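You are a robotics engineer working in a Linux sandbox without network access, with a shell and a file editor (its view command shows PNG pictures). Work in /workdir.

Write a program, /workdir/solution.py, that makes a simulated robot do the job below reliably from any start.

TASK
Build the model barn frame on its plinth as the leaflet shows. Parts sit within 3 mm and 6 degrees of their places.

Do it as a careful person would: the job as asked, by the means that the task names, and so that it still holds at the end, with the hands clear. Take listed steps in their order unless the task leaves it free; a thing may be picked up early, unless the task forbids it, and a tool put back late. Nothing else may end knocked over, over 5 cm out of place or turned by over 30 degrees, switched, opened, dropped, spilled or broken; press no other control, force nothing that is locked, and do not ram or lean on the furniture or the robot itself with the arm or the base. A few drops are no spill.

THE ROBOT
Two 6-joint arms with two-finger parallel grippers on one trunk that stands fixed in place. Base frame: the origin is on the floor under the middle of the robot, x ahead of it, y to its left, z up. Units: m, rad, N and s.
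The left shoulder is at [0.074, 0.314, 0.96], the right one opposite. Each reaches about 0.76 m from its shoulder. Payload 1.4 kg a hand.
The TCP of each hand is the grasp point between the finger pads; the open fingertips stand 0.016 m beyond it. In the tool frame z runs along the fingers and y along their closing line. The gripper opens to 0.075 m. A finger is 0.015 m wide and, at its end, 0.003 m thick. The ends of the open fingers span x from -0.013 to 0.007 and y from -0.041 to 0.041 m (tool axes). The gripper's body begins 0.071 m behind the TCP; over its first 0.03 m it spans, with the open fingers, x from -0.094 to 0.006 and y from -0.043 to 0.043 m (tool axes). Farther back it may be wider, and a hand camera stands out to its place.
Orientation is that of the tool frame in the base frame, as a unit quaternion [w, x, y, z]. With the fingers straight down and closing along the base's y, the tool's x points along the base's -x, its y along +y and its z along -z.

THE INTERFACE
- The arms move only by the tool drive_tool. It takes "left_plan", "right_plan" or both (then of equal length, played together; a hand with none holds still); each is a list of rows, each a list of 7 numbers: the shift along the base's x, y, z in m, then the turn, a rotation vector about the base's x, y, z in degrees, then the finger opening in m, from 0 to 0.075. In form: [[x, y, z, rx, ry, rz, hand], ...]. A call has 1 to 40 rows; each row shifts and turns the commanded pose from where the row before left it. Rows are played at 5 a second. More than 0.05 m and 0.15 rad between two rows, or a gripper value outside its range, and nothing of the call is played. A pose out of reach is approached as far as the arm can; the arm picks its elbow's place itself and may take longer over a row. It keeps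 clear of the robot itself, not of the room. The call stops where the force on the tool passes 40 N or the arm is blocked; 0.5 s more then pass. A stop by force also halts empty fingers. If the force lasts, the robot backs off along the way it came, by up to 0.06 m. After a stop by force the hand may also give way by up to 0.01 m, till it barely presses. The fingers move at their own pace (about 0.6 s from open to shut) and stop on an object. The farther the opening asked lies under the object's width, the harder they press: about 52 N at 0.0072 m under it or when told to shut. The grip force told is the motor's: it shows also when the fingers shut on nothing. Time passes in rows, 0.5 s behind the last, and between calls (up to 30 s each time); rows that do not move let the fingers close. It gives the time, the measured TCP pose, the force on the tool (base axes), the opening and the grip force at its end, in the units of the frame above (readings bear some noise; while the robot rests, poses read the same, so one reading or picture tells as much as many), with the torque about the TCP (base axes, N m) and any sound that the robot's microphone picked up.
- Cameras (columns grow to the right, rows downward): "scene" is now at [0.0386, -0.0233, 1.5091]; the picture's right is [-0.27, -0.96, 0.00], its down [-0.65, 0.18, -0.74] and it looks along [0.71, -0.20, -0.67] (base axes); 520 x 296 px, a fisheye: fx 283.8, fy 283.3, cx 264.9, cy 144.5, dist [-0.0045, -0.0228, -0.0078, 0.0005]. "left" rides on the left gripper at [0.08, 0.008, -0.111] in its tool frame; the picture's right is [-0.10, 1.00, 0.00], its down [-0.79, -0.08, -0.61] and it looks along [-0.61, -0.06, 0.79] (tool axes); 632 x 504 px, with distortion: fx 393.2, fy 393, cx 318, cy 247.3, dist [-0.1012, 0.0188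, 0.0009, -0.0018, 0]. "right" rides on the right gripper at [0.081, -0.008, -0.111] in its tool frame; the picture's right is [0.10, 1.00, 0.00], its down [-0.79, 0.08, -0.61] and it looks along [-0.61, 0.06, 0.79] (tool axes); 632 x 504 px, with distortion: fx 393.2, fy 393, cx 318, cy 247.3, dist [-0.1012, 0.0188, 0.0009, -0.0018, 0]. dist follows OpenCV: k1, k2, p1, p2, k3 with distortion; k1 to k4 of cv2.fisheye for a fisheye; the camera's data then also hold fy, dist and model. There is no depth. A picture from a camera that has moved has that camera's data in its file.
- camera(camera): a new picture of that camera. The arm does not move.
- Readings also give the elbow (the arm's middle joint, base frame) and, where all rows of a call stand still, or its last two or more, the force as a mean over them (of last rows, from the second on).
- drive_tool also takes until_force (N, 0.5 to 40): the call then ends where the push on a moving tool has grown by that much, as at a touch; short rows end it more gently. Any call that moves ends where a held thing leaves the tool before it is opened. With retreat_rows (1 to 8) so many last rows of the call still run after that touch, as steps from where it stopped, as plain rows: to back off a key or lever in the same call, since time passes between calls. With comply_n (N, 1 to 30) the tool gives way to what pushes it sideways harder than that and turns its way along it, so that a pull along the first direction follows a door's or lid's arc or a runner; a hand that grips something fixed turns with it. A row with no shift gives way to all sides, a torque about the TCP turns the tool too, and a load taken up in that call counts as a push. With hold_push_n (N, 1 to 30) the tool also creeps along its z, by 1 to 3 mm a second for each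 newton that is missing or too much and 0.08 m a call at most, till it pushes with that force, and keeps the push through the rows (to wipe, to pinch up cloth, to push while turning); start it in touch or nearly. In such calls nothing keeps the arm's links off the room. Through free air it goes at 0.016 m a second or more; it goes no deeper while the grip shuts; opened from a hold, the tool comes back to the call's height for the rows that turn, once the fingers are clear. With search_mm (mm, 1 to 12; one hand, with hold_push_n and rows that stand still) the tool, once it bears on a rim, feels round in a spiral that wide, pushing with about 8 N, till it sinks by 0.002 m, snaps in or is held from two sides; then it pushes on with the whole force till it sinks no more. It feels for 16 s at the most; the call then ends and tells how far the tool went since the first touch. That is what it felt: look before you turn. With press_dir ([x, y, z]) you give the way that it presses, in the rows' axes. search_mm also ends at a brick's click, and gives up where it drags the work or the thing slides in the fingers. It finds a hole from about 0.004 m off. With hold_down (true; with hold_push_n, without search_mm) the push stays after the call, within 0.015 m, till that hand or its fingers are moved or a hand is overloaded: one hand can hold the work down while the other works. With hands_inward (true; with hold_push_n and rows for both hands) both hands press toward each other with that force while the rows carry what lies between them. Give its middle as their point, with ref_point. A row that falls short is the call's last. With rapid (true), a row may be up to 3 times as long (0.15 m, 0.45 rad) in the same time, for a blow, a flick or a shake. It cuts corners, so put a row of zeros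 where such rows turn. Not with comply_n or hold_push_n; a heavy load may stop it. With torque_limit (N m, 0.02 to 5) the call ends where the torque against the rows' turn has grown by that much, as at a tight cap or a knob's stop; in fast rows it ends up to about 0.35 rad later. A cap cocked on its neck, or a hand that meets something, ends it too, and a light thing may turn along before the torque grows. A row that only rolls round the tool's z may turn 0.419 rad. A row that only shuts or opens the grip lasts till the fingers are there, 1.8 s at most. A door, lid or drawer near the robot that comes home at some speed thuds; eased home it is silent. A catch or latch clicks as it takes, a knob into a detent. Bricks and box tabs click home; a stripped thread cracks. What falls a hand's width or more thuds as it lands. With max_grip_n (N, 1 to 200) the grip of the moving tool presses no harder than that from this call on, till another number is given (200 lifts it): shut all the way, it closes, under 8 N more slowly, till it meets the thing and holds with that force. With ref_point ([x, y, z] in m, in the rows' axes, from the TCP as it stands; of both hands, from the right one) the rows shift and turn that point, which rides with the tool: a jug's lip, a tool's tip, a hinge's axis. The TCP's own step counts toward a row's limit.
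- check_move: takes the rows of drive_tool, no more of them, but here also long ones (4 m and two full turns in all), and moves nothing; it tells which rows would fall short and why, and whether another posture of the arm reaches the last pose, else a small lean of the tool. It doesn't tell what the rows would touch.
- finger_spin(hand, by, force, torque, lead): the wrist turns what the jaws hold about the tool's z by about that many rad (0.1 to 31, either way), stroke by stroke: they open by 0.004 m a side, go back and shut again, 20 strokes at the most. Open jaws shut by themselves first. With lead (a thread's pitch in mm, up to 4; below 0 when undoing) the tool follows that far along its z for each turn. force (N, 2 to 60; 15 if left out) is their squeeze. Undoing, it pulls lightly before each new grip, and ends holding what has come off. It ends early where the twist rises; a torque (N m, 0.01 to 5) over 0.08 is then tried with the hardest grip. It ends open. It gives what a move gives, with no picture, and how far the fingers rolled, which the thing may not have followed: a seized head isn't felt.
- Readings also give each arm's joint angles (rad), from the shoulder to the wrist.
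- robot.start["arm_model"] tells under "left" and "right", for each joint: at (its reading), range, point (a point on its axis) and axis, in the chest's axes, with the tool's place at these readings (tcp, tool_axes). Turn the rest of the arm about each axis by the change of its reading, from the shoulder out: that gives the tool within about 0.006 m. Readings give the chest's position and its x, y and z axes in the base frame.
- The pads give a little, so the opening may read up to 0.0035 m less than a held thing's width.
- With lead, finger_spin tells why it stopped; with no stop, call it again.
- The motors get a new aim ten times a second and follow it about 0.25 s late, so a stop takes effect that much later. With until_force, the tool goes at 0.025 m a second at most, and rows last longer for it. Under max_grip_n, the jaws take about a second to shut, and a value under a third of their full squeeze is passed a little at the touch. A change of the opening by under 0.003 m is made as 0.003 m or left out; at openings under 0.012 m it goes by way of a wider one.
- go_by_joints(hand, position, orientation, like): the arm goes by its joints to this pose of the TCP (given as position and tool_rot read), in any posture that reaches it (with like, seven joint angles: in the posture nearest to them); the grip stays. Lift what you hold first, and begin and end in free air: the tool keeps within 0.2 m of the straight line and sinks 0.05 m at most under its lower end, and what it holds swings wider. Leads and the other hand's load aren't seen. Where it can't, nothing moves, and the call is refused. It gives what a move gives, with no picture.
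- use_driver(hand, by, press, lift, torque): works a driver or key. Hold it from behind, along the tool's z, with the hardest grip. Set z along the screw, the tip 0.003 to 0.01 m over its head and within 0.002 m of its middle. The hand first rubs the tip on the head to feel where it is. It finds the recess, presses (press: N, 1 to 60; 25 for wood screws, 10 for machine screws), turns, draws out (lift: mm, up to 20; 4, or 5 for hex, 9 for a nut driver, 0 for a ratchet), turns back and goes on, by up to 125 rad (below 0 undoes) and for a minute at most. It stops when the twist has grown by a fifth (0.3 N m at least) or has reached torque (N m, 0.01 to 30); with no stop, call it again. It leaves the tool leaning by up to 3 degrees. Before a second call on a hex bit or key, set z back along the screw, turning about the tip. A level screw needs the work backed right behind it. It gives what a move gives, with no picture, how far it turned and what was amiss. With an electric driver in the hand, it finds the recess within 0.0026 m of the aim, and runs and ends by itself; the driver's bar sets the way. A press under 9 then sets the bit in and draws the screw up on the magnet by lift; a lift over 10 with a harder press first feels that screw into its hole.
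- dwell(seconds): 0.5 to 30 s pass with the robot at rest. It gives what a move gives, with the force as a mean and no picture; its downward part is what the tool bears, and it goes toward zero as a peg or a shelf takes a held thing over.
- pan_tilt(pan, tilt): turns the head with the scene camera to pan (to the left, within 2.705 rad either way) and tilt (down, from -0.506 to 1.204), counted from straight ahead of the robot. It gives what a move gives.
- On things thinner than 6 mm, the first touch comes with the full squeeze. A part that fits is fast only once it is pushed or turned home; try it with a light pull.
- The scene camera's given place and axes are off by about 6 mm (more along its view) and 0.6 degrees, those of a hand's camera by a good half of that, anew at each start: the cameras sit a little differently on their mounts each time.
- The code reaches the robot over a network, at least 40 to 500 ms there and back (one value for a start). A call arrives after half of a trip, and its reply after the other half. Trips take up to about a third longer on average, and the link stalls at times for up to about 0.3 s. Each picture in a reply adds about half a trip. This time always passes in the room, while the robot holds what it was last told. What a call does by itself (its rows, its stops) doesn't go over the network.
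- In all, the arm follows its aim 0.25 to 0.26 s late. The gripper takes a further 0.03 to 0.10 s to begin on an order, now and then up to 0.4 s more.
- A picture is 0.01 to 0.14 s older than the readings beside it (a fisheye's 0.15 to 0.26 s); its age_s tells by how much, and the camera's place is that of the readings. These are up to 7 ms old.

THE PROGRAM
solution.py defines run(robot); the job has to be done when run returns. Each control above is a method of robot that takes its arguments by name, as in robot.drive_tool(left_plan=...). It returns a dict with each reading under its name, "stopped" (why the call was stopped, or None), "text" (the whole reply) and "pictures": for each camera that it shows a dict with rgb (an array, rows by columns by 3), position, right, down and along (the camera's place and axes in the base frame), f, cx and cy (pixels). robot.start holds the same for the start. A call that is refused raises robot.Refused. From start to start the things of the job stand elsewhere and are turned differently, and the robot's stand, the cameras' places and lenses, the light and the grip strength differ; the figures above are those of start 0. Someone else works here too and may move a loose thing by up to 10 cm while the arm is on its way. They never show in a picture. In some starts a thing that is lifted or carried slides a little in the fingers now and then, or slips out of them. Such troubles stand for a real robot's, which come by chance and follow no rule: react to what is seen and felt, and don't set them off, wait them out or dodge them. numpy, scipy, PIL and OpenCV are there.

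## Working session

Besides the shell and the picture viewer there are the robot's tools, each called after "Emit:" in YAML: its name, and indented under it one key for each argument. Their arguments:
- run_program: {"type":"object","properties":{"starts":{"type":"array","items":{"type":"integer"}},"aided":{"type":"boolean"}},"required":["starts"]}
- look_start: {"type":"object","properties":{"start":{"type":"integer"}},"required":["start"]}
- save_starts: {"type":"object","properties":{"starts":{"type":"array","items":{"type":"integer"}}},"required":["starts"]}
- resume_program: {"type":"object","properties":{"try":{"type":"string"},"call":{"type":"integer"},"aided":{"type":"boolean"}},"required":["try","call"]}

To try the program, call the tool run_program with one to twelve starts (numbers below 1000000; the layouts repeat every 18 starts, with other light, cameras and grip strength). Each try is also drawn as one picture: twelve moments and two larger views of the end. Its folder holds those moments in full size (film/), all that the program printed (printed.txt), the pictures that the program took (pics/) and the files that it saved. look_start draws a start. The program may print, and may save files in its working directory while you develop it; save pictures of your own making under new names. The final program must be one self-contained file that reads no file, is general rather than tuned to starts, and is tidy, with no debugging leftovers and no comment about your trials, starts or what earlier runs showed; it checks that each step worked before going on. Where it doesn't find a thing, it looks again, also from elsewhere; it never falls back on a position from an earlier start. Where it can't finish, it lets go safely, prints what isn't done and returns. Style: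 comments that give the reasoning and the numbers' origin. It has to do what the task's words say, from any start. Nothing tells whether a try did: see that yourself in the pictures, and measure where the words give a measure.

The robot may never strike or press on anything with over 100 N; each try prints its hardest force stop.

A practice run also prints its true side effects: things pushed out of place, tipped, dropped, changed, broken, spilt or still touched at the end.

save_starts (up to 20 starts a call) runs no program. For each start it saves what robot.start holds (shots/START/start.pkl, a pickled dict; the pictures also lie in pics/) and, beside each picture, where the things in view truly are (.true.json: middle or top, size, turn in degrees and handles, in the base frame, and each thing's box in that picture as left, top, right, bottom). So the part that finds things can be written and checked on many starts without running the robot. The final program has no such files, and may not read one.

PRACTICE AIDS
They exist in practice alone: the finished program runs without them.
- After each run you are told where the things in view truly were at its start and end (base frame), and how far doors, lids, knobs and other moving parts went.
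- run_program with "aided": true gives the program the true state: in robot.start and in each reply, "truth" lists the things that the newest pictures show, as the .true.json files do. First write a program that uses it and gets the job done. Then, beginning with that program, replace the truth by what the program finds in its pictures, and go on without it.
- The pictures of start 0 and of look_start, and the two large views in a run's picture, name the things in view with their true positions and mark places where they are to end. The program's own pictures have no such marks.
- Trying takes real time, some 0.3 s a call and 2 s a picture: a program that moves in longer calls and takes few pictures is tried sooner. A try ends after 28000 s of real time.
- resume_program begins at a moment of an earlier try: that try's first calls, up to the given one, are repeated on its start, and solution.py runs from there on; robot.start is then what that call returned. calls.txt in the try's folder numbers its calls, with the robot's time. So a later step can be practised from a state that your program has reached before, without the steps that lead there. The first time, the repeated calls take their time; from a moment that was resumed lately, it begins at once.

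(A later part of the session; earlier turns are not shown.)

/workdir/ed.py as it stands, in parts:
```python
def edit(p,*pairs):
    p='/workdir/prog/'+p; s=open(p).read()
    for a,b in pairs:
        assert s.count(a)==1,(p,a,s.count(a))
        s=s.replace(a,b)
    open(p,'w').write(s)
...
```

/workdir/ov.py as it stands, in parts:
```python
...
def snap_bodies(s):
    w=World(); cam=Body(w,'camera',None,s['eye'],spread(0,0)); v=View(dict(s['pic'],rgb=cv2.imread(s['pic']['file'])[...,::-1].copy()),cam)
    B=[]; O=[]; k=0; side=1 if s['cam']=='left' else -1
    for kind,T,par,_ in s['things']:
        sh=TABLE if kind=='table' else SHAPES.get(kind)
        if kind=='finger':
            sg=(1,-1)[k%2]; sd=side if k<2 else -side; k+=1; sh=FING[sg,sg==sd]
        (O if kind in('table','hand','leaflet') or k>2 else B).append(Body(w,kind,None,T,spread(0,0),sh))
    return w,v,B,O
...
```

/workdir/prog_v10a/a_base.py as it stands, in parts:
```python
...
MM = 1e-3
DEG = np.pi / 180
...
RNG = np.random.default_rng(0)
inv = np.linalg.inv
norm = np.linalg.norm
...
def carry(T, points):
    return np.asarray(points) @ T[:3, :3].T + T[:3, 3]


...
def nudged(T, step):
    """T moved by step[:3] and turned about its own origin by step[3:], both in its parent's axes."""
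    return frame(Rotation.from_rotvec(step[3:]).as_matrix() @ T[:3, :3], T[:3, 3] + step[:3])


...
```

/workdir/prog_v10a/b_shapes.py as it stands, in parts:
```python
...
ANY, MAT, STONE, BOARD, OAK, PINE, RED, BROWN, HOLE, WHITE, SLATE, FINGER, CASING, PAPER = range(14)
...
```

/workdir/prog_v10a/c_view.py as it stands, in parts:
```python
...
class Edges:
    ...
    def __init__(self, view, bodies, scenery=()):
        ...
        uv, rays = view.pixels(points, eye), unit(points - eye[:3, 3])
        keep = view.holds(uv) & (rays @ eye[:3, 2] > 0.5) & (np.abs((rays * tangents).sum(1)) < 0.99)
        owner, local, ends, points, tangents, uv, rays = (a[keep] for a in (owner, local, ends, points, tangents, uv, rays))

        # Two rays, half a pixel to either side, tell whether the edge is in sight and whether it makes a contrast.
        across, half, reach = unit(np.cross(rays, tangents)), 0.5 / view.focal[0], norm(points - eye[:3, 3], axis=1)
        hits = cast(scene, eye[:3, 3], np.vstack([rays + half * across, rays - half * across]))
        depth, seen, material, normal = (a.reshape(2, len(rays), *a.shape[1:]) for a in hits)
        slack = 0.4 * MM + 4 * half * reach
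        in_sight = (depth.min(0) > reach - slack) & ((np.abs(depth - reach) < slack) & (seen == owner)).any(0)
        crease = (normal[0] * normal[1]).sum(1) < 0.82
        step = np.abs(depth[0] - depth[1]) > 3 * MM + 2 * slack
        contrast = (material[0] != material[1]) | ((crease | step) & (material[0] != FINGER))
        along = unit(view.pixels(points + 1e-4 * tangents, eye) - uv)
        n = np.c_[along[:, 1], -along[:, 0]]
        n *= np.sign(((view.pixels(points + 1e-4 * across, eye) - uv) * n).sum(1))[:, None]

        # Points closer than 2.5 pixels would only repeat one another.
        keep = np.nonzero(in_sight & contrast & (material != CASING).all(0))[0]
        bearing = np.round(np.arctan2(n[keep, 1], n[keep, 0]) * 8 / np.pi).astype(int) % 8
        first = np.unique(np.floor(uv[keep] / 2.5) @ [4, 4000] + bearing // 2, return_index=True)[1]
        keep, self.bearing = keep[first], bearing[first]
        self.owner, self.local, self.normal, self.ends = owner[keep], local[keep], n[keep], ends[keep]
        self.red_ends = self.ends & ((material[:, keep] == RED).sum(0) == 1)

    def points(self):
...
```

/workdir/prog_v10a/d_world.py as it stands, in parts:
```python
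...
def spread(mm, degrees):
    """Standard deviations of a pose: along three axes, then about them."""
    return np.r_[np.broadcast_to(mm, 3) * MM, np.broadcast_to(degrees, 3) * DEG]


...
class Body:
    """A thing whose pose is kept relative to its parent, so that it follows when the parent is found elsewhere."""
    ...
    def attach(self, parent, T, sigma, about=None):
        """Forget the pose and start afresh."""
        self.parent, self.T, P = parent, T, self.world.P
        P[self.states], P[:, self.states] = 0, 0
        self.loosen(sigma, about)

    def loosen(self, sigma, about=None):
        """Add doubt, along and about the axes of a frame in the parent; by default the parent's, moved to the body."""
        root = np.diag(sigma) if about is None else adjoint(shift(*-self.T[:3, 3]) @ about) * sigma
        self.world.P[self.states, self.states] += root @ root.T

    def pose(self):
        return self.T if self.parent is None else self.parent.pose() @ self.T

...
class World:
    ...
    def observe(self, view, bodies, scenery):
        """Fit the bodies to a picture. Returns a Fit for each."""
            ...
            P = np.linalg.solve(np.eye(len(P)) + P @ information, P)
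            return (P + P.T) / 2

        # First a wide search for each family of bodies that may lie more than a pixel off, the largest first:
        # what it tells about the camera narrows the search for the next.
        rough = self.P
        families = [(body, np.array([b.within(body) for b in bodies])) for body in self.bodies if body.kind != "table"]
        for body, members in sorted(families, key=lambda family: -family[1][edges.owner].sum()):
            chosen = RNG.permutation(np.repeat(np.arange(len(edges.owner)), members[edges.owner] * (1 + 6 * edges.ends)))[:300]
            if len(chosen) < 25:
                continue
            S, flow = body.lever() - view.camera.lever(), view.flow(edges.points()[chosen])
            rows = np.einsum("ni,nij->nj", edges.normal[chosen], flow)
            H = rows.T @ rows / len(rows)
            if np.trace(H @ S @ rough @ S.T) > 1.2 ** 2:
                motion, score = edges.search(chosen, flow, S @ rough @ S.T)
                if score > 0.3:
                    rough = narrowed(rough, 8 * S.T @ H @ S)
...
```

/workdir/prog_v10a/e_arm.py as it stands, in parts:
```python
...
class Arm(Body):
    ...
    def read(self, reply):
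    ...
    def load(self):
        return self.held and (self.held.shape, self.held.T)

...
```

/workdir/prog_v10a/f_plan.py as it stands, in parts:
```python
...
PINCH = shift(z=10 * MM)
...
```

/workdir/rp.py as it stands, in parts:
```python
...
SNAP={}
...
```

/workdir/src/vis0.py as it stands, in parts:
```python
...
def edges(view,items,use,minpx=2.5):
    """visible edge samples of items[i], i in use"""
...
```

View /workdir/tmp/a.png

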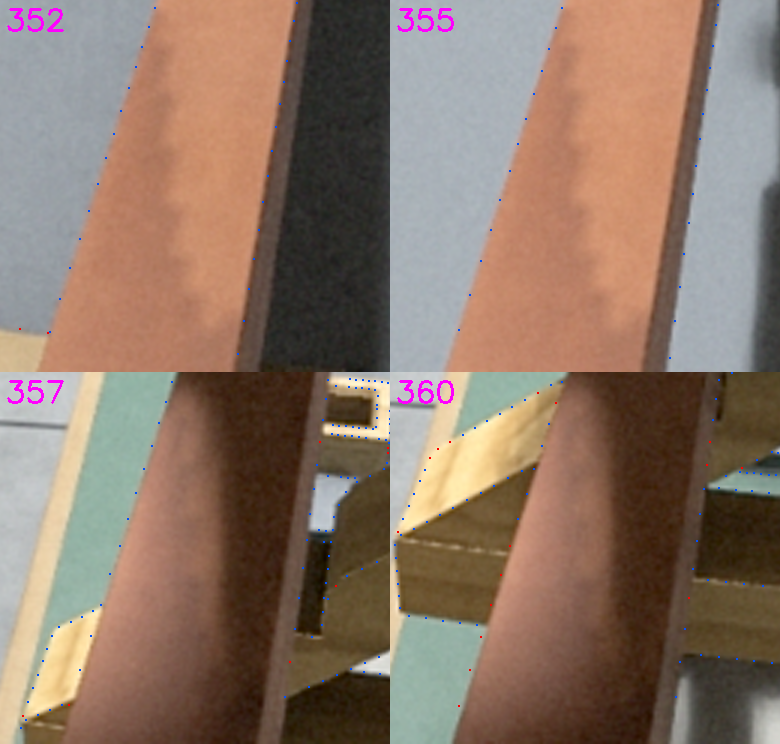

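```bash
cd /workdir; cp -r prog prog_v11; sed -n '1,/^class Edges/p' prog/c_view.py; cat dv.py; cat ed.py
```

```text
# -------------------------------------------------------------------------------------------------- pictures

def camera_pose(picture):
    axes = np.c_[picture["right"], picture["down"], picture["along"]]
    return frame(Rotation.from_matrix(axes).as_matrix(), picture["position"])


# Each material's log(red / green), log(blue / green) and log(brightness), as measured in full light with the
# camera's cast taken off.
COLOURS = {MAT: (-0.23, -0.13, 4.7), STONE: (0.04, -0.05, 5.15), BOARD: (-0.02, 0.05, 4.95), OAK: (0.27, -0.50, 4.95),
           PINE: (0.15, -0.33, 5.45), RED: (0.53, -0.38, 4.75), BROWN: (0.35, -0.29, 4.45), WHITE: (0.02, -0.04, 5.5),
           SLATE: (-0.05, 0.08, 4.65)}


def colours(image):
    """The pixels in the terms of COLOURS. The cameras flatten highlights, which the cubic term undoes."""
    log = np.log(image + 3 + 60 * (np.maximum(image - 200, 0) / 55) ** 3)
    return np.concatenate([log[..., ::2] - log[..., 1:2], log.mean(-1, keepdims=True)], -1)


def colour_cast(image, last):
    """The mat is the least red of all surfaces, so its colour tells the camera's cast. A cast trades red for blue
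    by up to 0.2, whereas a grey taken for the mat would add 0.35 to their sum: then the last cast is kept."""
    pixels = colours(image[::3, ::3]).reshape(-1, 3)
    lit = pixels[pixels[:, 2] >= min(4, np.median(pixels[:, 2]))]
    mat = lit[lit[:, 0] <= np.percentile(lit[:, 0], 6)]
    for _ in range(4):
        middle = mat[norm(mat[:, :2] - np.median(mat[:, :2], 0), axis=1).argmin()]
        mat = lit[norm(lit[:, :2] - middle[:2], axis=1) < 0.08]
    found = np.median(mat, 0) - COLOURS[MAT]
    return found if len(mat) > 0.03 * len(pixels) and found[0] < 0.3 and found[:2].sum() < 0.15 else last


class View:
    """One picture, with its lens and the body that stands for its camera."""

    def __init__(self, picture, camera):
        self.camera, self.rgb, self.told_pose = camera, picture["rgb"], camera_pose(picture)
        self.size = np.array(self.rgb.shape[1::-1])
        self.focal, self.centre = np.array([picture["f"], picture["fy"]]), np.array([picture["cx"], picture["cy"]])
        self.dist, self.fisheye = np.array(picture["dist"], float), picture["model"] == "fisheye"
        self.image = cv2.GaussianBlur(self.rgb.astype(np.float32), (0, 0), 0.7)
        self.edge_maps = {}
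        self.cast = camera.cast = colour_cast(self.image, camera.cast)
        # A shadow across a purlin must not pass for its end. By this measure purlins are 0.3 red or more, oak is 0.
        redness = np.log(self.image + 3) @ [1, -1.5, 0.5] - self.cast @ [1, 0.5, 0]
        self.inside_red = cv2.erode(np.float32(redness > 0.2), np.ones((5, 5)))

    def pixels(self, points, pose=None):
        """Where points of the base frame appear."""
        pose = self.camera.pose() if pose is None else pose
        local = (points - pose[:3, 3]) @ pose[:3, :3]
        x, k = local[..., :2] / np.maximum(local[..., 2:], 1e-3), self.dist
        r2 = (x * x).sum(-1, keepdims=True)
        if self.fisheye:
            r = np.sqrt(r2) + 1e-9
            t = np.arctan(r)
            x = x / r * t * np.polyval([k[3], k[2], k[1], k[0], 1], t * t)
        else:
            a, b, r2 = x[..., :1], x[..., 1:], np.minimum(r2, 2.5)
            x = x * np.polyval([k[4], k[1], k[0], 1], r2) + np.concatenate(
                [2 * k[2] * a * b + k[3] * (r2 + 2 * a * a), k[2] * (r2 + 2 * b * b) + 2 * k[3] * a * b], -1)
        return x * self.focal + self.centre

    def rays(self, uv):
        """The unit rays through pixels, in the base frame."""
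        lens = np.array([[self.focal[0], 0, self.centre[0]], [0, self.focal[1], self.centre[1]], [0, 0, 1]])
        flat = (cv2.fisheye if self.fisheye else cv2).undistortPoints(np.float64(uv).reshape(-1, 1, 2), lens, self.dist)
        return unit(np.c_[flat[:, 0], np.ones(len(flat))]) @ self.camera.pose()[:3, :3].T

    def holds(self, uv, border=4):
        return ((uv > border) & (uv < self.size - 1 - border)).all(-1)

    def flow(self, points):
        """Pixels per small motion of the points about the base frame's origin: shape (points, 2, 6)."""
        pose = self.camera.pose()
        uv = self.pixels(points, pose)
        g = np.stack([(self.pixels(points + 1e-5 * axis, pose) - uv) / 1e-5 for axis in np.eye(3)], -1)
        return np.concatenate([g, np.cross(points[:, None], g)], -1)

    def sample(self, image, uv):
        if not uv.size:
            return np.zeros(uv.shape[:-1] + image.shape[2:])
        uv = uv.astype(np.float32)
        return cv2.remap(image, uv[..., 0], uv[..., 1], cv2.INTER_LINEAR, borderMode=cv2.BORDER_REPLICATE)

    def likeness(self, image):
        """For each material, the log-likelihood of the image's colours."""
        colour = colours(image)
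        # Dark and clipped pixels are less sure, shadows are yellower, and gloss and grain vary the saturation by 15 %.
        noise = 0.03 ** 2 + np.exp(-2 * colour[..., 2]) + 0.08 ** 2 * (image.max(2) > 250)
        fading = np.where(image[..., 1] > 235, 0.5, 0.25 if self.fisheye else 0.15)
        chroma, light = np.split(colour - self.cast, [2], 2)
        chroma, light = chroma - np.clip((4.2 - light) / 0.8, 0, 1.5) * [0.05, -0.11], light[..., 0]
        likeness = np.zeros((PAPER + 1, *light.shape), np.float32)
        for material, (red, blue, lit) in COLOURS.items():
            along, across = ((chroma - (red, blue)) @ unit(np.array(axis)) for axis in ((red, blue), (blue, -red)))
            wide = noise + fading ** 2 * (red ** 2 + blue ** 2)
            lit_or_shaded = np.exp(-0.5 * ((light - lit) / 0.17) ** 2) + 0.2 * (light < lit)
            likeness[material] = np.log1p(lit_or_shaded * np.exp(-0.5 * (along ** 2 / wide + across ** 2 / noise))
                                          / np.sqrt(wide * noise))
        return likeness

    def edge_map(self, reach):
        """For each of 8 directions, how near an edge of that direction is, fading out over about reach pixels."""
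        if not self.edge_maps:
            # Gradients of the logarithm are the same in the arms' shadows as in full light.
            gx, gy = (cv2.Sobel(np.log(self.image + 12), cv2.CV_32F, *order) / 4 for order in ((1, 0), (0, 1)))
            xx, yy, xy = (cv2.GaussianBlur(v.mean(2), (0, 0), 0.8) for v in (gx * gx, gy * gy, gx * gy))
            angle, power = 0.5 * np.arctan2(2 * xy, xx - yy), np.hypot(xx - yy, 2 * xy)
            grid, step = np.dstack(np.indices(power.shape)[::-1]), np.dstack([np.cos(angle), np.sin(angle)])
            crest = (power >= self.sample(power, grid + step)) & (power >= self.sample(power, grid - step))
            self.edge_maps[0] = [np.float32(crest * (1 - self.inside_red) * power / (power + 0.01)
                                            * np.clip(2 * np.cos(2 * angle - k * np.pi / 4) - 1, 0, 1)) for k in range(8)]
        if reach not in self.edge_maps:
            discs = [cv2.getStructuringElement(cv2.MORPH_ELLIPSE, (2 * round(r * reach) + 1,) * 2) for r in (0.5, 1, 1.5)]
            self.edge_maps[reach] = np.array([cv2.GaussianBlur(sum(cv2.dilate(m, d) for d in discs) / 3, (0, 0), reach / 3)
                                              for m in self.edge_maps[0]])
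        return self.edge_maps[reach]


def cast(scene, origin, rays):
    """Depth, index in the scene, material and normal of what unit rays hit. The scene lists (shape, pose)."""
    depth, owner = np.full(len(rays), 9.0), np.full(len(rays), -1)
    material, normal = np.full(len(rays), ANY), np.zeros((len(rays), 3))

    def toward(ball, directions):
        """The rays that pass through a ball, given relative to the eye."""
        clear = ball[:3] @ ball[:3] - ball[3] ** 2
        return np.nonzero(directions @ ball[:3] > (np.sqrt(clear) if clear > 0 else -9))[0]

    for index, (shape, T) in enumerate(scene):
        near = toward(np.r_[carry(T, shape.middle) - origin, shape.radius + 2 * MM], rays)
        local, eye = rays[near] @ T[:3, :3], (origin - T[:3, 3]) @ T[:3, :3]
        for planes, ball, stuff in zip(shape.planes, shape.balls, shape.materials) if len(near) else ():
            k = toward(ball - np.r_[eye, 0], local)
            if len(k):
                slope = planes[:, :3] @ local[k].T + 1e-12
                t = -(planes[:, :3] @ eye + planes[:, 3])[:, None] / slope
                entries = np.where(slope < 0, t, -9)
                enter, k = entries.max(0), near[k]
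                hit = (enter < np.where(slope < 0, 9, t).min(0)) & (enter > 0) & (enter < depth[k])
                k = k[hit]
                depth[k], owner[k], material[k] = enter[hit], index, stuff
                normal[k] = planes[entries[:, hit].argmax(0), :3] @ T[:3, :3].T
    return depth, owner, material, normal


class Edges:
import os
os.environ['OMP_NUM_THREADS']=os.environ['OPENBLAS_NUM_THREADS']='1'
import glob,pickle,json,time,sys,types
exec(''.join(open(f).read() for f in sorted(glob.glob('/workdir/prog/[a-y]_*.py'))))
np.set_printoptions(suppress=True,linewidth=170,precision=2)
def draw(view,edges,sc=2,gam=.7,crop=None,flip=True):
    im=cv2.resize(((view.rgb[...,::-1]/255.)**gam*255).astype(np.uint8),None,fx=sc,fy=sc,interpolation=cv2.INTER_CUBIC)
    if edges is not None and len(edges.owner):
        w=edges.measure(.8)[1]
        for p,k in zip(view.pixels(edges.points()),w):
            x,y=np.round((p+.5)*sc-.5).astype(int); im[max(y-1,0):y+1,max(x-1,0):x+1]=(255,80,0) if k>.3 else (0,0,255)
    if not view.fisheye and flip: im=im[::-1,::-1]
    if crop is not None: im=im[int(crop[1]*sc):int(crop[3]*sc),int(crop[0]*sc):int(crop[2]*sc)]
    return np.ascontiguousarray(im)
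def sheet(ims,cols,f='tmp/a.png',width=1900):
    H=max(i.shape[0] for i in ims); W=max(i.shape[1] for i in ims); ims=[np.pad(i,((0,H-i.shape[0]),(0,W-i.shape[1]),(0,0))) for i in ims]
    while len(ims)%cols: ims.append(ims[0]*0)
    im=np.vstack([np.hstack(ims[i:i+cols]) for i in range(0,len(ims),cols)]); k=min(1,width/im.shape[1],2000/im.shape[0])
    cv2.imwrite(f,cv2.resize(im,None,fx=k,fy=k,interpolation=cv2.INTER_AREA))
def edit(p,*pairs):
    p='/workdir/prog/'+p; s=open(p).read()
    for a,b in pairs:
        assert s.count(a)==1,(p,a,s.count(a))
        s=s.replace(a,b)
    open(p,'w').write(s)
def between(p,a,b,new):
    p='/workdir/prog/'+p; s=open(p).read(); i=s.index(a); j=s.index(b,i) if b else len(s)
    open(p,'w').write(s[:i]+new+s[j:])
```

```bash
cd /workdir; python - <<'E'
exec(open('ed.py').read())
edit('c_view.py',("""        slack = 0.4 * MM + 4 * half * reach
        in_sight = (depth.min(0) > reach - slack) & ((np.abs(depth - reach) < slack) & (seen == owner)).any(0)
""","""        # A face that is seen at a grazing angle, like the side of a held beam, is hit far from its edge but in its plane.
        slack, beyond = 0.4 * MM + 4 * half * reach, depth - reach
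        in_plane = (np.abs(beyond * (normal * rays).sum(2)) < 1.2 * half * reach) * GRAZE
        on_edge = (seen == owner) & (in_plane | (np.abs(beyond) < slack))
        in_sight = (on_edge | (beyond > -slack)).all(0) & on_edge.any(0)
"""),("class Edges:","GRAZE = True\nclass Edges:"))
E
cat > z18.py <<'E'
# held beams pressed home: height and tilt error with old / new edges
exec(open('ov.py').read())
import re
rows=[]
for run_ in sorted(sum((glob.glob(g) for g in sys.argv[1].split(',')),[])):
    st,L=load(run_); S={s['n']:s for s in SNAP[run_]}; lines=open(run_+'/log.txt').read().split('\n')
    for a,b in zip(lines,lines[1:]):
        m=re.match(r'\s*(\d+) [lr]P put .* (plate|purlin|ridge):',a)
        if not m or 'SET' not in b: continue
        s=S[int(m[1])]; out=[]
        P=[T for k,T,_,_ in s['things'] if k=='plinth'][0]
        for GRAZE in (False,True):
            w,v,B,O=snap_bodies(s)
            idx=[i for i,t in enumerate([t for t in s['things'] if t[0] not in('table','hand','leaflet')]) if t[2]=='hand' and t[0]==m[2]][0]
            held=B[idx]; assert held.kind==m[2]
            hands=[T for k,T,_,_ in s['things'] if k=='hand']; H=min(hands,key=lambda T:norm(T[:3,3]-s['eye'][:3,3]))
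            hand=Body(w,'hand',None,H,spread(1,.3)); v.camera.attach(hand,inv(H)@s['eye'],spread(0,0))
            for f in B:
                if f.kind=='finger': f.attach(hand,inv(H)@f.T,spread((0,.15,0),0))
                elif f is not held: f.loosen(spread(.2,.1))
            held.attach(hand,inv(H)@held.T,spread((1,.3,1.5),(1,1.5,1)),PINCH)
            fits=w.observe(v,B,O)
            e=carry(inv(P)@held.pose(),np.array([[-.096,0,0],[.096,0,0]]))*1e3
            e=e[np.argsort(norm(carry(held.pose(),np.array([[-.096,0,0],[.096,0,0]]))-s['eye'][:3,3],axis=1))]
            z={'plate':110,'purlin':154,'ridge':180}[m[2]]
            out+=[e[0,2]-z,e[1,2]-z,fits[held].count,fits[held].share]
        if abs(out[0])<12: rows.append((m[2],out)); print(run_[-3:],m[1],m[2],np.round(out,2))
for k in('plate','purlin','ridge'):
    a=np.array([o for kk,o in rows if kk==k]); print(k,len(a),'mean',a.mean(0).round(2),'sd',a.std(0).round(2),'max',abs(a).max(0).round(1))
E
(python z18.py 'runs/028_*' > tmp/o1.txt 2>&1 &  python z18.py 'runs/029_*' > tmp/o2.txt 2>&1; wait); tail -3 tmp/o1.txt; tail -3 tmp/o2.txt
```

```text
  File "<string>", line 22, in observe
  File "<string>", line 688, in observe
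AttributeError: 'NoneType' object has no attribute 'kind'
  File "<string>", line 22, in observe
  File "<string>", line 688, in observe
AttributeError: 'NoneType' object has no attribute 'kind'
```

```bash
cd /workdir; sed -i 's/^    B=\[\]; O=\[\]; k=0;/    root=Body(w,"root",None,np.eye(4),spread(0,0)); B=[]; O=[]; k=0;/; s/append(Body(w,kind,None,T,spread(0,0),sh))/append(Body(w,kind,root,T,spread(0,0),sh))/' ov.py
(python z18.py 'runs/028_*' > tmp/o1.txt 2>&1 &  python z18.py 'runs/029_*' > tmp/o2.txt 2>&1; wait); tail -3 tmp/o1.txt; tail -3 tmp/o2.txt; grep purlin tmp/o2.txt | head -30
```

```text
plate 20 mean [ -0.3   0.3 127.9   0.8  -0.2   0.4 133.6   0.8] sd [ 0.7  0.3 16.7  0.   0.7  0.3 17.8  0. ] max [  1.5   1.1 162.    0.8   1.4   1.1 167.    0.8]
purlin 20 mean [ -0.4   0.3 111.7   0.8  -0.5   0.5 126.5   0.8] sd [ 1.2  0.9 12.1  0.1  1.2  0.8 19.4  0. ] max [  4.4   2.1 135.    0.9   4.4   2.6 162.    0.9]
ridge 10 mean [  0.1   0.1 135.3   0.8   0.    0.2 153.    0.8] sd [ 1.1  2.  14.9  0.   1.   2.1 17.3  0. ] max [  3.3   5.8 162.    0.9   3.    5.8 173.    0.8]
plate 24 mean [ -0.5   0.5 122.9   0.8  -0.4   0.4 136.3   0.8] sd [ 1.3  0.5 17.1  0.1  1.3  0.5 21.9  0. ] max [  3.9   1.9 181.    0.8   3.7   1.8 184.    0.8]
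purlin 23 mean [  0.6   0.4 118.7   0.7  -0.1   0.3 136.    0.7] sd [ 3.1  0.6 14.2  0.1  2.2  0.7 16.4  0.1] max [  8.5   1.8 153.    0.9   7.7   1.7 163.    0.9]
ridge 11 mean [ -0.7   0.6 128.8   0.8  -0.8   0.5 150.6   0.8] sd [ 0.6  0.6 17.6  0.   0.6  0.6 16.9  0. ] max [  2.4   1.6 177.    0.9   2.4   1.6 178.    0.8]
421 337 purlin [ -0.8  -0.1 126.    0.8  -0.8  -0.1 160.    0.8]
422 340 purlin [ -1.1  -0.4 130.    0.8  -1.3  -0.4 133.    0.7]
422 366 purlin [ -0.8   1.8 105.    0.7  -1.3   1.7 112.    0.7]
423 371 purlin [ -2.2  -0.1 105.    0.7  -2.2  -0.1 138.    0.7]
423 395 purlin [ -1.1   0.5 109.    0.7  -1.1   0.6 111.    0.7]
424 350 purlin [ -0.6   0.3 151.    0.9  -0.6   0.3 151.    0.9]
424 381 purlin [ -0.6   0.1 111.    0.7  -0.5   0.1 110.    0.7]
425 331 purlin [ -0.1   0.7 102.    0.7  -0.1   0.7 104.    0.7]
425 353 purlin [ -0.6   1.4 119.    0.7  -0.5   1.5 119.    0.7]
426 386 purlin [  6.7   1.  111.    0.7   5.8   0.8 141.    0.6]
426 411 purlin [  6.2   0.5 112.    0.6  -0.5  -0.1 127.    0.7]
427 402 purlin [  8.5   0.4 116.    0.1  -0.4   0.8 135.    0.8]
427 442 purlin [ -0.6  -0.1 102.    0.7  -0.8  -0.2 136.    0.7]
428 380 purlin [ -1.4  -0.7 130.    0.8  -1.4  -0.6 160.    0.8]
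428 407 purlin [ -0.2   0.1 108.    0.7  -1.    0.  136.    0.7]
429 343 purlin [ -0.7   0.9 119.    0.9  -0.6   0.9 142.    0.8]
429 371 purlin [ -0.9  -0.  103.    0.7  -0.9  -0.1 128.    0.7]
430 339 purlin [ -0.8   0.9 126.    0.8  -0.7   0.9 153.    0.7]
430 378 purlin [  7.3   0.6 119.    0.6   7.7  -1.7 145.    0.4]
431 343 purlin [ -0.5   0.2 133.    0.8  -0.5   0.2 131.    0.8]
431 367 purlin [ -0.9   0.1 153.    0.8  -0.9   0.1 153.    0.8]
432 324 purlin [ -0.6   0.2 108.    0.8  -0.6   1.3 140.    0.8]
432 352 purlin [ -0.3   0.  131.    0.8  -0.4   0.1 163.    0.8]
purlin 23 mean [  0.6   0.4 118.7   0.7  -0.1   0.3 136.    0.7] sd [ 3.1  0.6 14.2  0.1  2.2  0.7 16.4  0.1] max [  8.5   1.8 153.    0.9   7.7   1.7 163.    0.9]
```

```bash
cd /workdir; cat > z19.py <<'E'
# first picture after a pick: shift of the beam's ends from the ideal grip, old / new edges
exec(open('ov.py').read())
import re
rows=[]; SEEDS=3
for run_ in sorted(sum((glob.glob(g) for g in sys.argv[1].split(',')),[])):
    st,L=load(run_); S={s['n']:s for s in SNAP[run_]}; lines=open(run_+'/log.txt').read().split('\n')
    for a in lines:
        m=re.match(r'\s*(\d+) [lr]  pick .*slip\[(.*?)\]\[(.*?)\] (plate|purlin|ridge):',a)
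        if not m: continue
        s=S[int(m[1])]; out=[]; slip=np.r_[np.array(m[2].split(),float)*MM,np.array(m[3].split(),float)*DEG]
        for GRAZE in (False,True):
          for seed in range(SEEDS):
            w,v,B,O=snap_bodies(s)
            idx=[i for i,t in enumerate([t for t in s['things'] if t[0] not in('table','hand','leaflet')]) if t[2]=='hand' and t[0]==m[4]][0]
            held=B[idx]
            hands=[T for k,T,_,_ in s['things'] if k=='hand']; H=min(hands,key=lambda T:norm(T[:3,3]-s['eye'][:3,3]))
            hand=Body(w,'hand',None,H,spread(1,.3)); v.camera.attach(hand,inv(H)@s['eye'],spread(0,0))
            for f in B:
                if f.kind=='finger': f.attach(hand,inv(H)@f.T,spread((0,.15,0),0))
            T0=nudged(inv(H)@held.T,-slip)
            held.attach(hand,T0,spread((0.7, 0.2, 0.7), (1, 0.7, 0.7)),PINCH)
            fits=w.observe(v,B,O)
            pts=np.array([[-.096,0,0],[.096,0,0]]); e=carry(inv(T0)@held.T,pts)*1e3
            e=e[np.argsort(norm(carry(held.pose(),pts)-s['eye'][:3,3],axis=1))]
            out+=[e[0,2],fits[held].share*100]
        rows.append((m[4],out))
        if np.abs(out[::2]).max()>2.5: print(run_[-3:],m[1],m[4],np.round(out,1))
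for k in('plate','purlin','ridge'):
    a=np.array([o for kk,o in rows if kk==k])
    for name,b in(('old',a[:,:2*SEEDS]),('new',a[:,2*SEEDS:])): print(k,name,len(a),'mean %.2f sd %.2f >3mm: %d  share %.0f min %.0f'%(b[:,::2].mean(),b[:,::2].std(),(abs(b[:,::2])>3).sum(),b[:,1::2].mean(),b[:,1::2].min()))
E
(python z19.py 'runs/028_*,runs/026_*' > tmp/o1.txt 2>&1 &  python z19.py 'runs/029_*,runs/027_*' > tmp/o2.txt 2>&1; wait); cat tmp/o1.txt tmp/o2.txt
```

```text
402 488 purlin [-1.1 80.5  3.1 75.8  3.1 75.7  3.1 75.4  3.1 75.8  3.1 75.4]
404 418 purlin [ 4.  68.5  4.  67.8  4.  68.2 -1.  76.1 -1.  75.8 -1.  76.4]
404 449 ridge [ 4.9 59.5  4.9 58.9  4.9 60.7  0.  79.3  0.  79.3  0.  79.1]
406 455 purlin [ 2.8 76.4  2.8 76.5  2.8 76.6  2.8 76.3  2.8 76.3  2.8 76.2]
412 348 purlin [ 3.3 73.7  3.3 73.2  3.3 73.5 -0.7 80.  -0.7 79.1 -0.7 79.4]
417 357 purlin [ 3.1 71.9  3.1 73.1  3.1 72.   2.8 74.6 -1.9 82.   2.8 74.6]
plate old 32 mean 0.16 sd 0.41 >3mm: 0  share 81 min 67
plate new 32 mean 0.13 sd 0.45 >3mm: 0  share 81 min 67
purlin old 32 mean 0.65 sd 1.54 >3mm: 11  share 75 min 25
purlin new 32 mean 0.25 sd 1.37 >3mm: 3  share 77 min 22
ridge old 17 mean 0.76 sd 1.33 >3mm: 3  share 77 min 59
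ridge new 17 mean 0.39 sd 0.87 >3mm: 0  share 80 min 74
408 414 purlin [-1.1 72.1  2.8 68.2 -1.1 72.1 -1.  74.2 -1.  73.9 -1.  74.2]
409 370 purlin [ 4.7 69.6  4.8 68.9  4.8 69.4  2.3 61.9  4.1 71.5 -0.9 80.9]
410 385 purlin [ 3.6 80.5  3.6 80.2  3.6 80.7 -1.  89.2 -1.  89.3 -1.  89. ]
410 423 ridge [ 3.4 51.3  3.4 51.   3.4 51.2  3.3 55.4  3.2 58.3  3.1 58.4]
422 355 purlin [ 2.7 76.4  2.6 76.4  2.7 76.7  2.7 76.4  2.7 76.7  2.6 76.7]
423 344 purlin [ 2.8 69.9  2.8 70.7  2.8 70.   2.8 70.7  2.8 70.   2.7 71.9]
plate old 32 mean 0.15 sd 0.41 >3mm: 0  share 83 min 71
plate new 32 mean 0.11 sd 0.41 >3mm: 0  share 82 min 67
purlin old 37 mean 0.31 sd 1.50 >3mm: 6  share 78 min 42
purlin new 37 mean -0.04 sd 1.21 >3mm: 1  share 80 min 62
ridge old 22 mean 0.12 sd 0.99 >3mm: 3  share 80 min 51
ridge new 22 mean 0.09 sd 0.97 >3mm: 3  share 81 min 55
```

```bash
cd /workdir; for r in 426 430 427; do echo == $r; grep -n 'purlin:' runs/029_start$r/log.txt | grep -v reach | cut -c1-190; done
```

```text
== 426
151:355 r  pick  d[-1.4 -0.1 -0.8] slip[0.3 0.2 0.4][ 0.5 -0.1  0.2] purlin:106/0.83 low 
152:357 r  put   d[ 0.4 -0.9  0.1] err[ 1.9 -0.6 43.7][-0.2  0.3  0.3] slip[ 0.1  0.  -0. ][-0.1 -0.   0.1] purlin:99/0.70 low 
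153:360 r  put   d[ 0.  -0.   0.2] err[ 0.5 -2.8 15.3][-0.2  0.   0.1] slip[ 0.1  0.  -0. ][-0.1 -0.   0. ] purlin:100/0.63 low 
154:363 r  put   d[-0.2 -0.2 -0.3] err[-2.  -0.6 14.6][-0.3  0.5 -0.1] slip[ 0.1  0.  -0. ][-0.1 -0.   0. ] purlin:100/0.61 low 
155:366 r  put   d[ 0.6 -0.3  0.8] err[ 1.7  0.3 15.8][ 0.1 -0.3  0.2] slip[ 0. -0. -0.][-0. -0. -0.] purlin:100/0.57 low 
156:369 r  put   d[-0.6  0.1 -0.9] err[ 0.3 -0.4 15.5][0.  0.3 0.1] slip[ 0.1  0.  -0. ][-0.1 -0.   0. ] purlin:99/0.58 low 
157:371 rP put   d[ 1.  -0.1  1. ] err[ 0.2 -1.4 -0.4][ 0.3 -0.4 -0.1] roof[-0.5  0.5 -0. ] slip[-0.  -0.1 -0. ][-0.2 -0.  -0.2] purlin:98/0.83 low 
158:375 r  put   d[-0.4 -0.1 -0. ] err[-0.7  1.3 15.1][ 0.1 -0.2 -0.3] slip[ 0.  0. -0.][-0. -0.  0.] purlin:102/0.55 low 
159:378 r  put   d[-0.5  0.7 -0.3] err[ 1.2 -0.8 14.1][-0.   0.3 -0.1] slip[ 0.  0. -0.][-0. -0.  0.] purlin:101/0.55 low 
160:381 r  put   d[ 0.4 -0.2  0.5] err[-1.6  1.3 15.5][-0.4 -0.1  0.4] slip[ 0. -0. -0.][-0. -0. -0.] purlin:101/0.58 low 
161:384 r  put   d[ 0.7 -0.4  0.6] err[-1.2  1.1 15.5][-0.2  0.1 -0.1] slip[ 0. -0. -0.][-0. -0.  0.] purlin:101/0.58 low 
162:386 rP put   d[-0.2 -0.1 -0.6] err[ 0.1  0.4 -0.1][ 0.5 -0.2  0.1] roof[-0.2  0.1 -0.1] slip[-0.  -0.1 -0. ][-0.2 -0.  -0.2] purlin:97/0.85 low 
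163:389 r  put   d[-0.3  0.2  0.4] SET[-0.5  0.2 -0.1][0.  0.2 0.2] purlin:128/0.86 low 
169:401 r  pick  d[-0.2  1.6  0.1] slip[-0.   0.2  0.2][ 0.5 -0.3  0.3] purlin:102/0.88 low 
170:403 r  put   d[ 0.5 -0.6 -1. ] err[ 1.3  1.  44.6][ 0.2 -0.3  0.5] slip[ 0.1 -0.   0.1][ 0.  -0.1 -0. ] purlin:99/0.75 low 
171:406 r  put   d[-0.6  0.1  0.2] err[-0.2  0.8 15.8][0.1 0.  0.4] slip[ 0. -0.  0.][ 0. -0. -0.] purlin:98/0.69 low 
172:409 r  put   d[-0.5  0.1 -0. ] err[-0.1  0.1 15.6][-0.3 -0.   0.2] slip[ 0. -0.  0.][ 0. -0. -0.] purlin:98/0.66 low 
173:411 rP put   d[ 0.5  0.3 -0. ] err[ 0.  -0.3 -0.4][ 0.1 -0.1  0.2] roof[-1.1  0.3 -0. ] slip[-0.1 -0.1 -0.3][-0.3  0.2 -0.2] purlin:99/0.73 low 
174:414 r  put   d[-0.2  0.3  0.1] SET[ 0.2  0.2 -0.1][-0.   0.1  0.3] purlin:137/0.73 low 
== 430
142:325 r  pick  d[-2.1 -0.5 -1.2] slip[-0.5 -0.  -0. ][ 0.4 -0.2 -0.1] purlin:126/0.73 low 
143:328 r  put   d[ 1.2 -2.  -1.8] err[ 0.6 -2.6 39.2][-0.7 -0.   0.2] slip[ 0. -0. -0.][-0. -0.  0.] purlin:127/0.68 low 
144:331 r  put   d[ 0.9 -0.3 -0.6] err[-0.2 -1.6 11.1][-0.8  0.4  0.2] slip[0. 0. 0.][-0.1 -0.   0. ] purlin:127/0.76 low 
145:334 r  put   d[ 0.4 -0.3 -0.2] err[ 0.5 -0.4 17. ][-0.   0.2 -0.3] slip[0. 0. 0.][-0. -0.  0.] purlin:127/0.74 low 
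146:337 r  put   d[-0.6  0.  -0.5] err[ 0.7 -0.2 16.7][ 0.2 -0.   0. ] slip[0. 0. 0.][-0. -0.  0.] purlin:126/0.74 low 
147:339 rP put   d[ 0.6 -0.5 -0.1] err[ 0.  -0.5  0. ][0.5 0.4 0.2] roof[-0.   0.3  0.1] slip[0.  0.1 0.1][-0.3  0.   0.1] purlin:125/0.76 low 
148:342 r  put   d[ 0.9 -0.4  0.1] SET[0.5 0.1 0. ][-0.1 -0.   0. ] purlin:162/0.80 low 
158:367 l  pick  d[-1.4 -0.6 -0.6] slip[-0.1 -0.2  0.2][-0.4 -0.5 -0.3] purlin:113/0.72 low 
159:370 l  put   d[ 0.3 -0.5  0.7] err[ 4.3  2.3 48.7][-0.2 -1.6 -0.1] slip[ 0.1 -0.  -0. ][ 0.1  0.  -0.1] purlin:107/0.63 low lant:156/0.38
160:373 l  put   d[0.3 0.1 0.3] err[ 1.8  2.7 14.7][ 0.2 -0.3 -0.1] slip[ 0. -0.  0.][ 0.1  0.  -0. ] purlin:108/0.77 low lant:74/0.35
161:376 l  put   d[0.1 0.1 0.2] err[ 0.5 -0.4 15. ][-0.1 -0.2  0. ] slip[ 0. -0.  0.][ 0.1  0.  -0. ] purlin:108/0.77 low lant:64/0.33
162:378 lP put   d[0.6 0.4 0.6] err[-0.1  0.1  0. ][-0.1 -0.  -0.1] roof[ 0.2  0.2 -0.1] slip[-0.2  0.1 -0.3][0.1 0.3 0.1] purlin:111/0.72 low plat:63/0.39
163:381 l  put   d[0.1 0.1 0.1] SET[-0.   0.1 -0. ][-0.   0.  -0.2] purlin:133/0.79 low lant:150/0.39
== 427
164:395 r  pick  d[ 1.  -0.1  1.6] slip[-0.1  0.1  0.2][ 0.2 -0.4  0. ] purlin:105/0.78 low 
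165:397 r  put   d[ 1.1 -0.3 -0.7] err[ 0.9 -0.3 43.2][-0.2  0.   0.1] slip[-0.1  0.   0.2][ 0. -0.  0.] purlin:104/0.83 low 
166:400 r  put   d[ 1.  -0.2  0.8] err[-0.1  0.1 16.7][-0.1 -0.1  0. ] slip[-0.1  0.   0.1][-0. -0.  0.] purlin:105/0.80 low 
167:402 rP put   d[ 0.5 -0.8 -0.1] err[0.5 0.2 0.1][ 0.4 -0.4  0. ] roof[ 0.  -0.3  0. ] slip[-0.1  0.   0. ][ 0.1 -0.   0. ] purlin:105/0.81 low 
168:405 r  put   d[ 1.1 -1.1  0.3] SET[ 0.2 -0.3 -0.2][ 0.  -0.1  0. ] purlin:125/0.85 low 
174:417 r  pick  d[ 0.3 -0.3  1.7] slip[0.3 0.2 0.7][ 0.5 -0.3  0.3] purlin:105/0.83 low 
175:419 r  put   d[ 1.1 -1.3 -0.4] err[-3.6  1.6 42.1][0.2 0.1 0.6] slip[-0.  -0.   0.2][ 0.1 -0.1 -0. ] purlin:101/0.71 low 
176:422 r  put   d[-0.3  0.3  0.2] err[-0.4  1.4 14.3][0.1 0.1 0.1] slip[-0.  -0.   0.1][ 0. -0. -0.] purlin:101/0.66 low 
177:425 r  put   d[ 0.5 -0.1 -0. ] err[ 1.1 -0.6 14.1][-0.  -0.1  0. ] slip[-0. -0.  0.][ 0. -0. -0.] purlin:101/0.58 low 
178:428 r  put   d[ 0.1 -0.5  0.1] err[ 0.2 -1.3 12. ][-0.1  0.2 -0. ] slip[-0.  -0.   0.1][ 0.1 -0.  -0. ] purlin:101/0.58 low 
179:431 r  put   d[ 0.2 -0.  -0.3] err[-0.8  0.4 15.9][ 0.1 -0.   0.1] slip[-0. -0.  0.][ 0. -0. -0.] purlin:101/0.62 low 
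180:433 rP put   d[-0.5 -0.3 -0. ] err[ 0.2  1.3 -0.5][ 0.3 -0.2  0.1] roof[ 0.3 -0.2 -0.1] slip[-0.1 -0.1 -0.1][-0.   0.  -0.3] purlin:102/0.75 low 
181:437 r  put   d[ 0.4 -0.9 -0.5] err[ 1.8 -1.3 16.5][ 0.2 -0.2  0.1] slip[-0. -0.  0.][ 0. -0. -0.] purlin:101/0.61 low 
182:440 r  put   d[0.7 0.1 0.4] err[-0.9 -0.4 13.9][-0.1 -0.1  0. ] slip[-0. -0.  0.][ 0. -0. -0.] purlin:101/0.62 low 
183:442 rP put   d[-0.3 -0.5 -0.5] err[ 0.1  0.  -0.4][ 0.2 -0.  -0.1] roof[ 0.1  0.1 -0. ] slip[-0.1 -0.1 -0.2][-0.2  0.1 -0.2] purlin:103/0.72 low 
184:445 r  put   d[ 0.4 -0.5 -0.3] SET[ 0.  -0.2 -0.1][ 0.  -0.1  0.2] purlin:138/0.75 low 
```

```bash
cd /workdir; python - <<'E'
exec(open('ed.py').read())
edit('c_view.py',("""        self.red_ends = self.ends & ((material[:, keep] == RED).sum(0) == 1)
""","""        red_sides = (material[:, keep] == RED).sum(0)
        # The edge maps show nothing within a purlin, so its creases would only be drawn to its outline.
        self.red_ends, self.mapped = self.ends & (red_sides == 1), (red_sides < 2) | (not GRAZE)
"""))
edit('d_world.py',("""            chosen = RNG.permutation(np.repeat(np.arange(len(edges.owner)), members[edges.owner] * (1 + 6 * edges.ends)))[:300]
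""","""            weights = members[edges.owner] * edges.mapped * (1 + 6 * edges.ends)
            chosen = RNG.permutation(np.repeat(np.arange(len(weights)), weights))[:300]
"""))
E
(python z19.py 'runs/028_*,runs/026_*' > tmp/o1.txt 2>&1 &  python z19.py 'runs/029_*,runs/027_*' > tmp/o2.txt 2>&1; wait); cat tmp/o1.txt tmp/o2.txt
(python z18.py 'runs/028_*,runs/026_*' > tmp/o1.txt 2>&1 &  python z18.py 'runs/029_*,runs/027_*' > tmp/o2.txt 2>&1; wait); tail -3 tmp/o1.txt; tail -3 tmp/o2.txt
```

```text
402 488 purlin [ 3.1 75.8  3.1 75.8  3.1 75.9 -1.1 79.6 -1.1 79.5 -1.  79.5]
404 418 purlin [ 4.  68.5  4.  68.3  4.  67.1 -1.  76.6 -1.  76.6 -1.  76.4]
404 449 ridge [ 4.9 59.7  4.9 60.6  0.1 84.   0.  79.4  0.  79.4  0.  79.3]
406 455 purlin [ 2.8 76.7  2.8 76.6  2.8 76.2 -1.4 79.1 -1.4 79.3 -1.4 79.4]
412 348 purlin [ 3.3 72.9 -0.7 75.8  3.3 74.  -0.7 79.3 -0.7 78.9 -0.7 79.1]
415 308 purlin [ 2.9 67.2 -1.3 83.4 -1.3 83.4 -1.3 86.  -1.3 86.  -1.3 86. ]
417 357 purlin [ 3.1 72.   3.1 72.7  3.1 72.7 -1.9 82.6 -1.9 82.1 -1.9 82.1]
plate old 32 mean 0.16 sd 0.41 >3mm: 0  share 81 min 67
plate new 32 mean 0.13 sd 0.45 >3mm: 0  share 81 min 67
purlin old 32 mean 0.67 sd 1.55 >3mm: 11  share 75 min 38
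purlin new 32 mean -0.22 sd 1.16 >3mm: 0  share 78 min 29
ridge old 17 mean 0.65 sd 1.19 >3mm: 2  share 78 min 60
ridge new 17 mean 0.41 sd 0.85 >3mm: 0  share 80 min 73
408 414 purlin [-1.1 72.1  2.9 68.4 -1.1 72.2 -1.  73.9 -1.  74.5 -1.  74.5]
409 370 purlin [ 4.8 68.6  4.8 69.1  4.8 68.7 -0.9 80.9 -0.9 80.4 -0.9 80.4]
409 405 purlin [ 4.  72.5 -0.9 81.3  4.  72.5 -0.9 83.9 -0.8 84.  -0.8 83.9]
410 385 purlin [ 3.6 80.3 -1.  87.3 -0.9 87.6 -1.  89.2 -1.  89.2 -1.  89.3]
410 423 ridge [ 2.8 46.3 -0.3 83.8  3.4 50.9  3.1 57.9  3.2 58.2  0.5 77.7]
422 355 purlin [ 2.7 76.7  2.7 76.6  2.7 76.4 -1.5 76.6  2.6 76.4  2.6 76.5]
423 344 purlin [ 2.8 69.8  2.8 70.6  2.9 70.7 -1.4 74.8 -1.4 74.8  2.8 70.6]
429 358 purlin [-1.4 84.9  3.5 71.6  3.6 72.7 -1.3 86.5 -1.4 86.5 -1.4 86.5]
430 367 purlin [ 6.2 15.  -1.  71.9 -1.  73.1 -1.1 75.8 -1.1 75.7 -1.1 75.8]
plate old 32 mean 0.15 sd 0.41 >3mm: 0  share 83 min 71
plate new 32 mean 0.10 sd 0.41 >3mm: 0  share 83 min 67
purlin old 37 mean 0.41 sd 1.65 >3mm: 9  share 77 min 15
purlin new 37 mean -0.27 sd 1.03 >3mm: 0  share 81 min 71
ridge old 22 mean 0.06 sd 0.88 >3mm: 1  share 81 min 46
ridge new 22 mean 0.05 sd 0.88 >3mm: 2  share 82 min 58
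plate 32 mean [ -0.3   0.4 125.8   0.8  -0.2   0.4 133.2   0.8] sd [ 1.1  0.3 17.3  0.1  1.1  0.3 17.5  0.1] max [  3.5   1.  162.    0.8   3.3   1.1 170.    0.9]
purlin 32 mean [ -0.3   0.3 109.4   0.8  -0.7   0.4 126.1   0.8] sd [ 1.6  0.8 10.7  0.1  1.   0.8 19.8  0.1] max [  6.8   2.1 136.    0.9   4.4   3.5 162.    0.9]
ridge 16 mean [  0.1   0.2 135.8   0.8   0.1   0.2 153.4   0.8] sd [ 1.1  1.6 15.3  0.1  1.2  1.7 15.7  0. ] max [  3.3   5.8 164.    0.9   3.4   5.8 178.    0.8]
plate 32 mean [ -0.2   0.5 119.7   0.8  -0.2   0.5 132.6   0.7] sd [ 1.5  0.5 16.1  0.1  1.4  0.5 21.4  0. ] max [  4.1   2.  182.    0.8   3.7   1.8 185.    0.8]
purlin 35 mean [  0.7   0.2 115.4   0.7  -0.6   0.2 129.9   0.8] sd [ 2.8  0.7 13.7  0.1  0.9  0.6 18.3  0.1] max [  8.5   1.8 152.    0.9   3.5   1.8 164.    0.9]
ridge 18 mean [ -0.5   0.3 127.3   0.8  -0.6   0.4 145.7   0.8] sd [ 0.4  0.5 14.8  0.   0.6  0.5 16.9  0. ] max [  1.3   1.6 176.    0.9   2.4   1.6 177.    0.8]
```

```bash
cd /workdir; cat > z20.py <<'E'
import re,glob,sys,collections
C=collections.Counter()
for r in sorted(sum((glob.glob(g) for g in sys.argv[1].split(',')),[])):
    t=open(r+'/log.txt').read()
    for leg in t.split('\nLEG ')[1:]:
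        kind=leg.split()[0]; seq=''
        for l in leg.split('\n')[1:]:
            m=re.match(r'\s*\d+ [lr](.) put ',l)
            if m: seq+='P' if m[1]=='P' else ('S' if 'SET' in l else '.')
        seq=re.sub(r'\.+','.',seq); C[kind,seq]+=1
        if seq.count('PP')>1: print(r,kind,seq)
for k in sorted(C): print(k,C[k])
E
python z20.py 'runs/026_*,runs/027_*,runs/028_*,runs/029_*'
```

```text
runs/026_start402 ridge .PP.PP.PP.PP.PP
runs/026_start402 ridge .PP.PPS
runs/026_start403 post .PP.PP.PS
runs/026_start403 post .PP.PP.
runs/026_start405 post .PP.PP.PP.PP.PP
runs/026_start405 post .PP.PP.PP.PP.PP
runs/026_start405 post .PP.PP.
runs/027_start409 purlin .PP.PPS
runs/029_start421 purlin .PP.PP.PP.PP.
runs/029_start427 post .PP.PP.PP.PP.PPS
('lantern', '') 1
('lantern', '.PS') 44
('plate', '') 4
('plate', '.PP.PS') 1
('plate', '.PPS') 1
('plate', '.PS') 62
('post', '') 11
('post', '.') 1
('post', '.PP.') 2
('post', '.PP.P') 1
('post', '.PP.PP.') 2
('post', '.PP.PP.PP.PP.PP') 2
('post', '.PP.PP.PP.PP.PPS') 1
('post', '.PP.PP.PS') 1
('post', '.PP.PS') 1
('post', '.PPS') 11
('post', '.PPSS') 2
('post', '.PS') 189
('post', '.PSS') 1
('purlin', '') 2
('purlin', '.P.PS') 5
('purlin', '.PP.P.PS') 1
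('purlin', '.PP.PP.PP.PP.') 1
('purlin', '.PP.PPS') 1
('purlin', '.PP.PS') 4
('purlin', '.PPS') 9
('purlin', '.PS') 47
('ridge', '.') 1
('ridge', '.P.P.PS') 3
('ridge', '.P.PP') 1
('ridge', '.P.PS') 3
('ridge', '.PP.PP.PP.PP.PP') 1
('ridge', '.PP.PPS') 1
('ridge', '.PP.PS') 1
('ridge', '.PPS') 2
('ridge', '.PS') 28
('ridge', '.PSS') 1
('truss', '') 8
('truss', '.PS') 99
```

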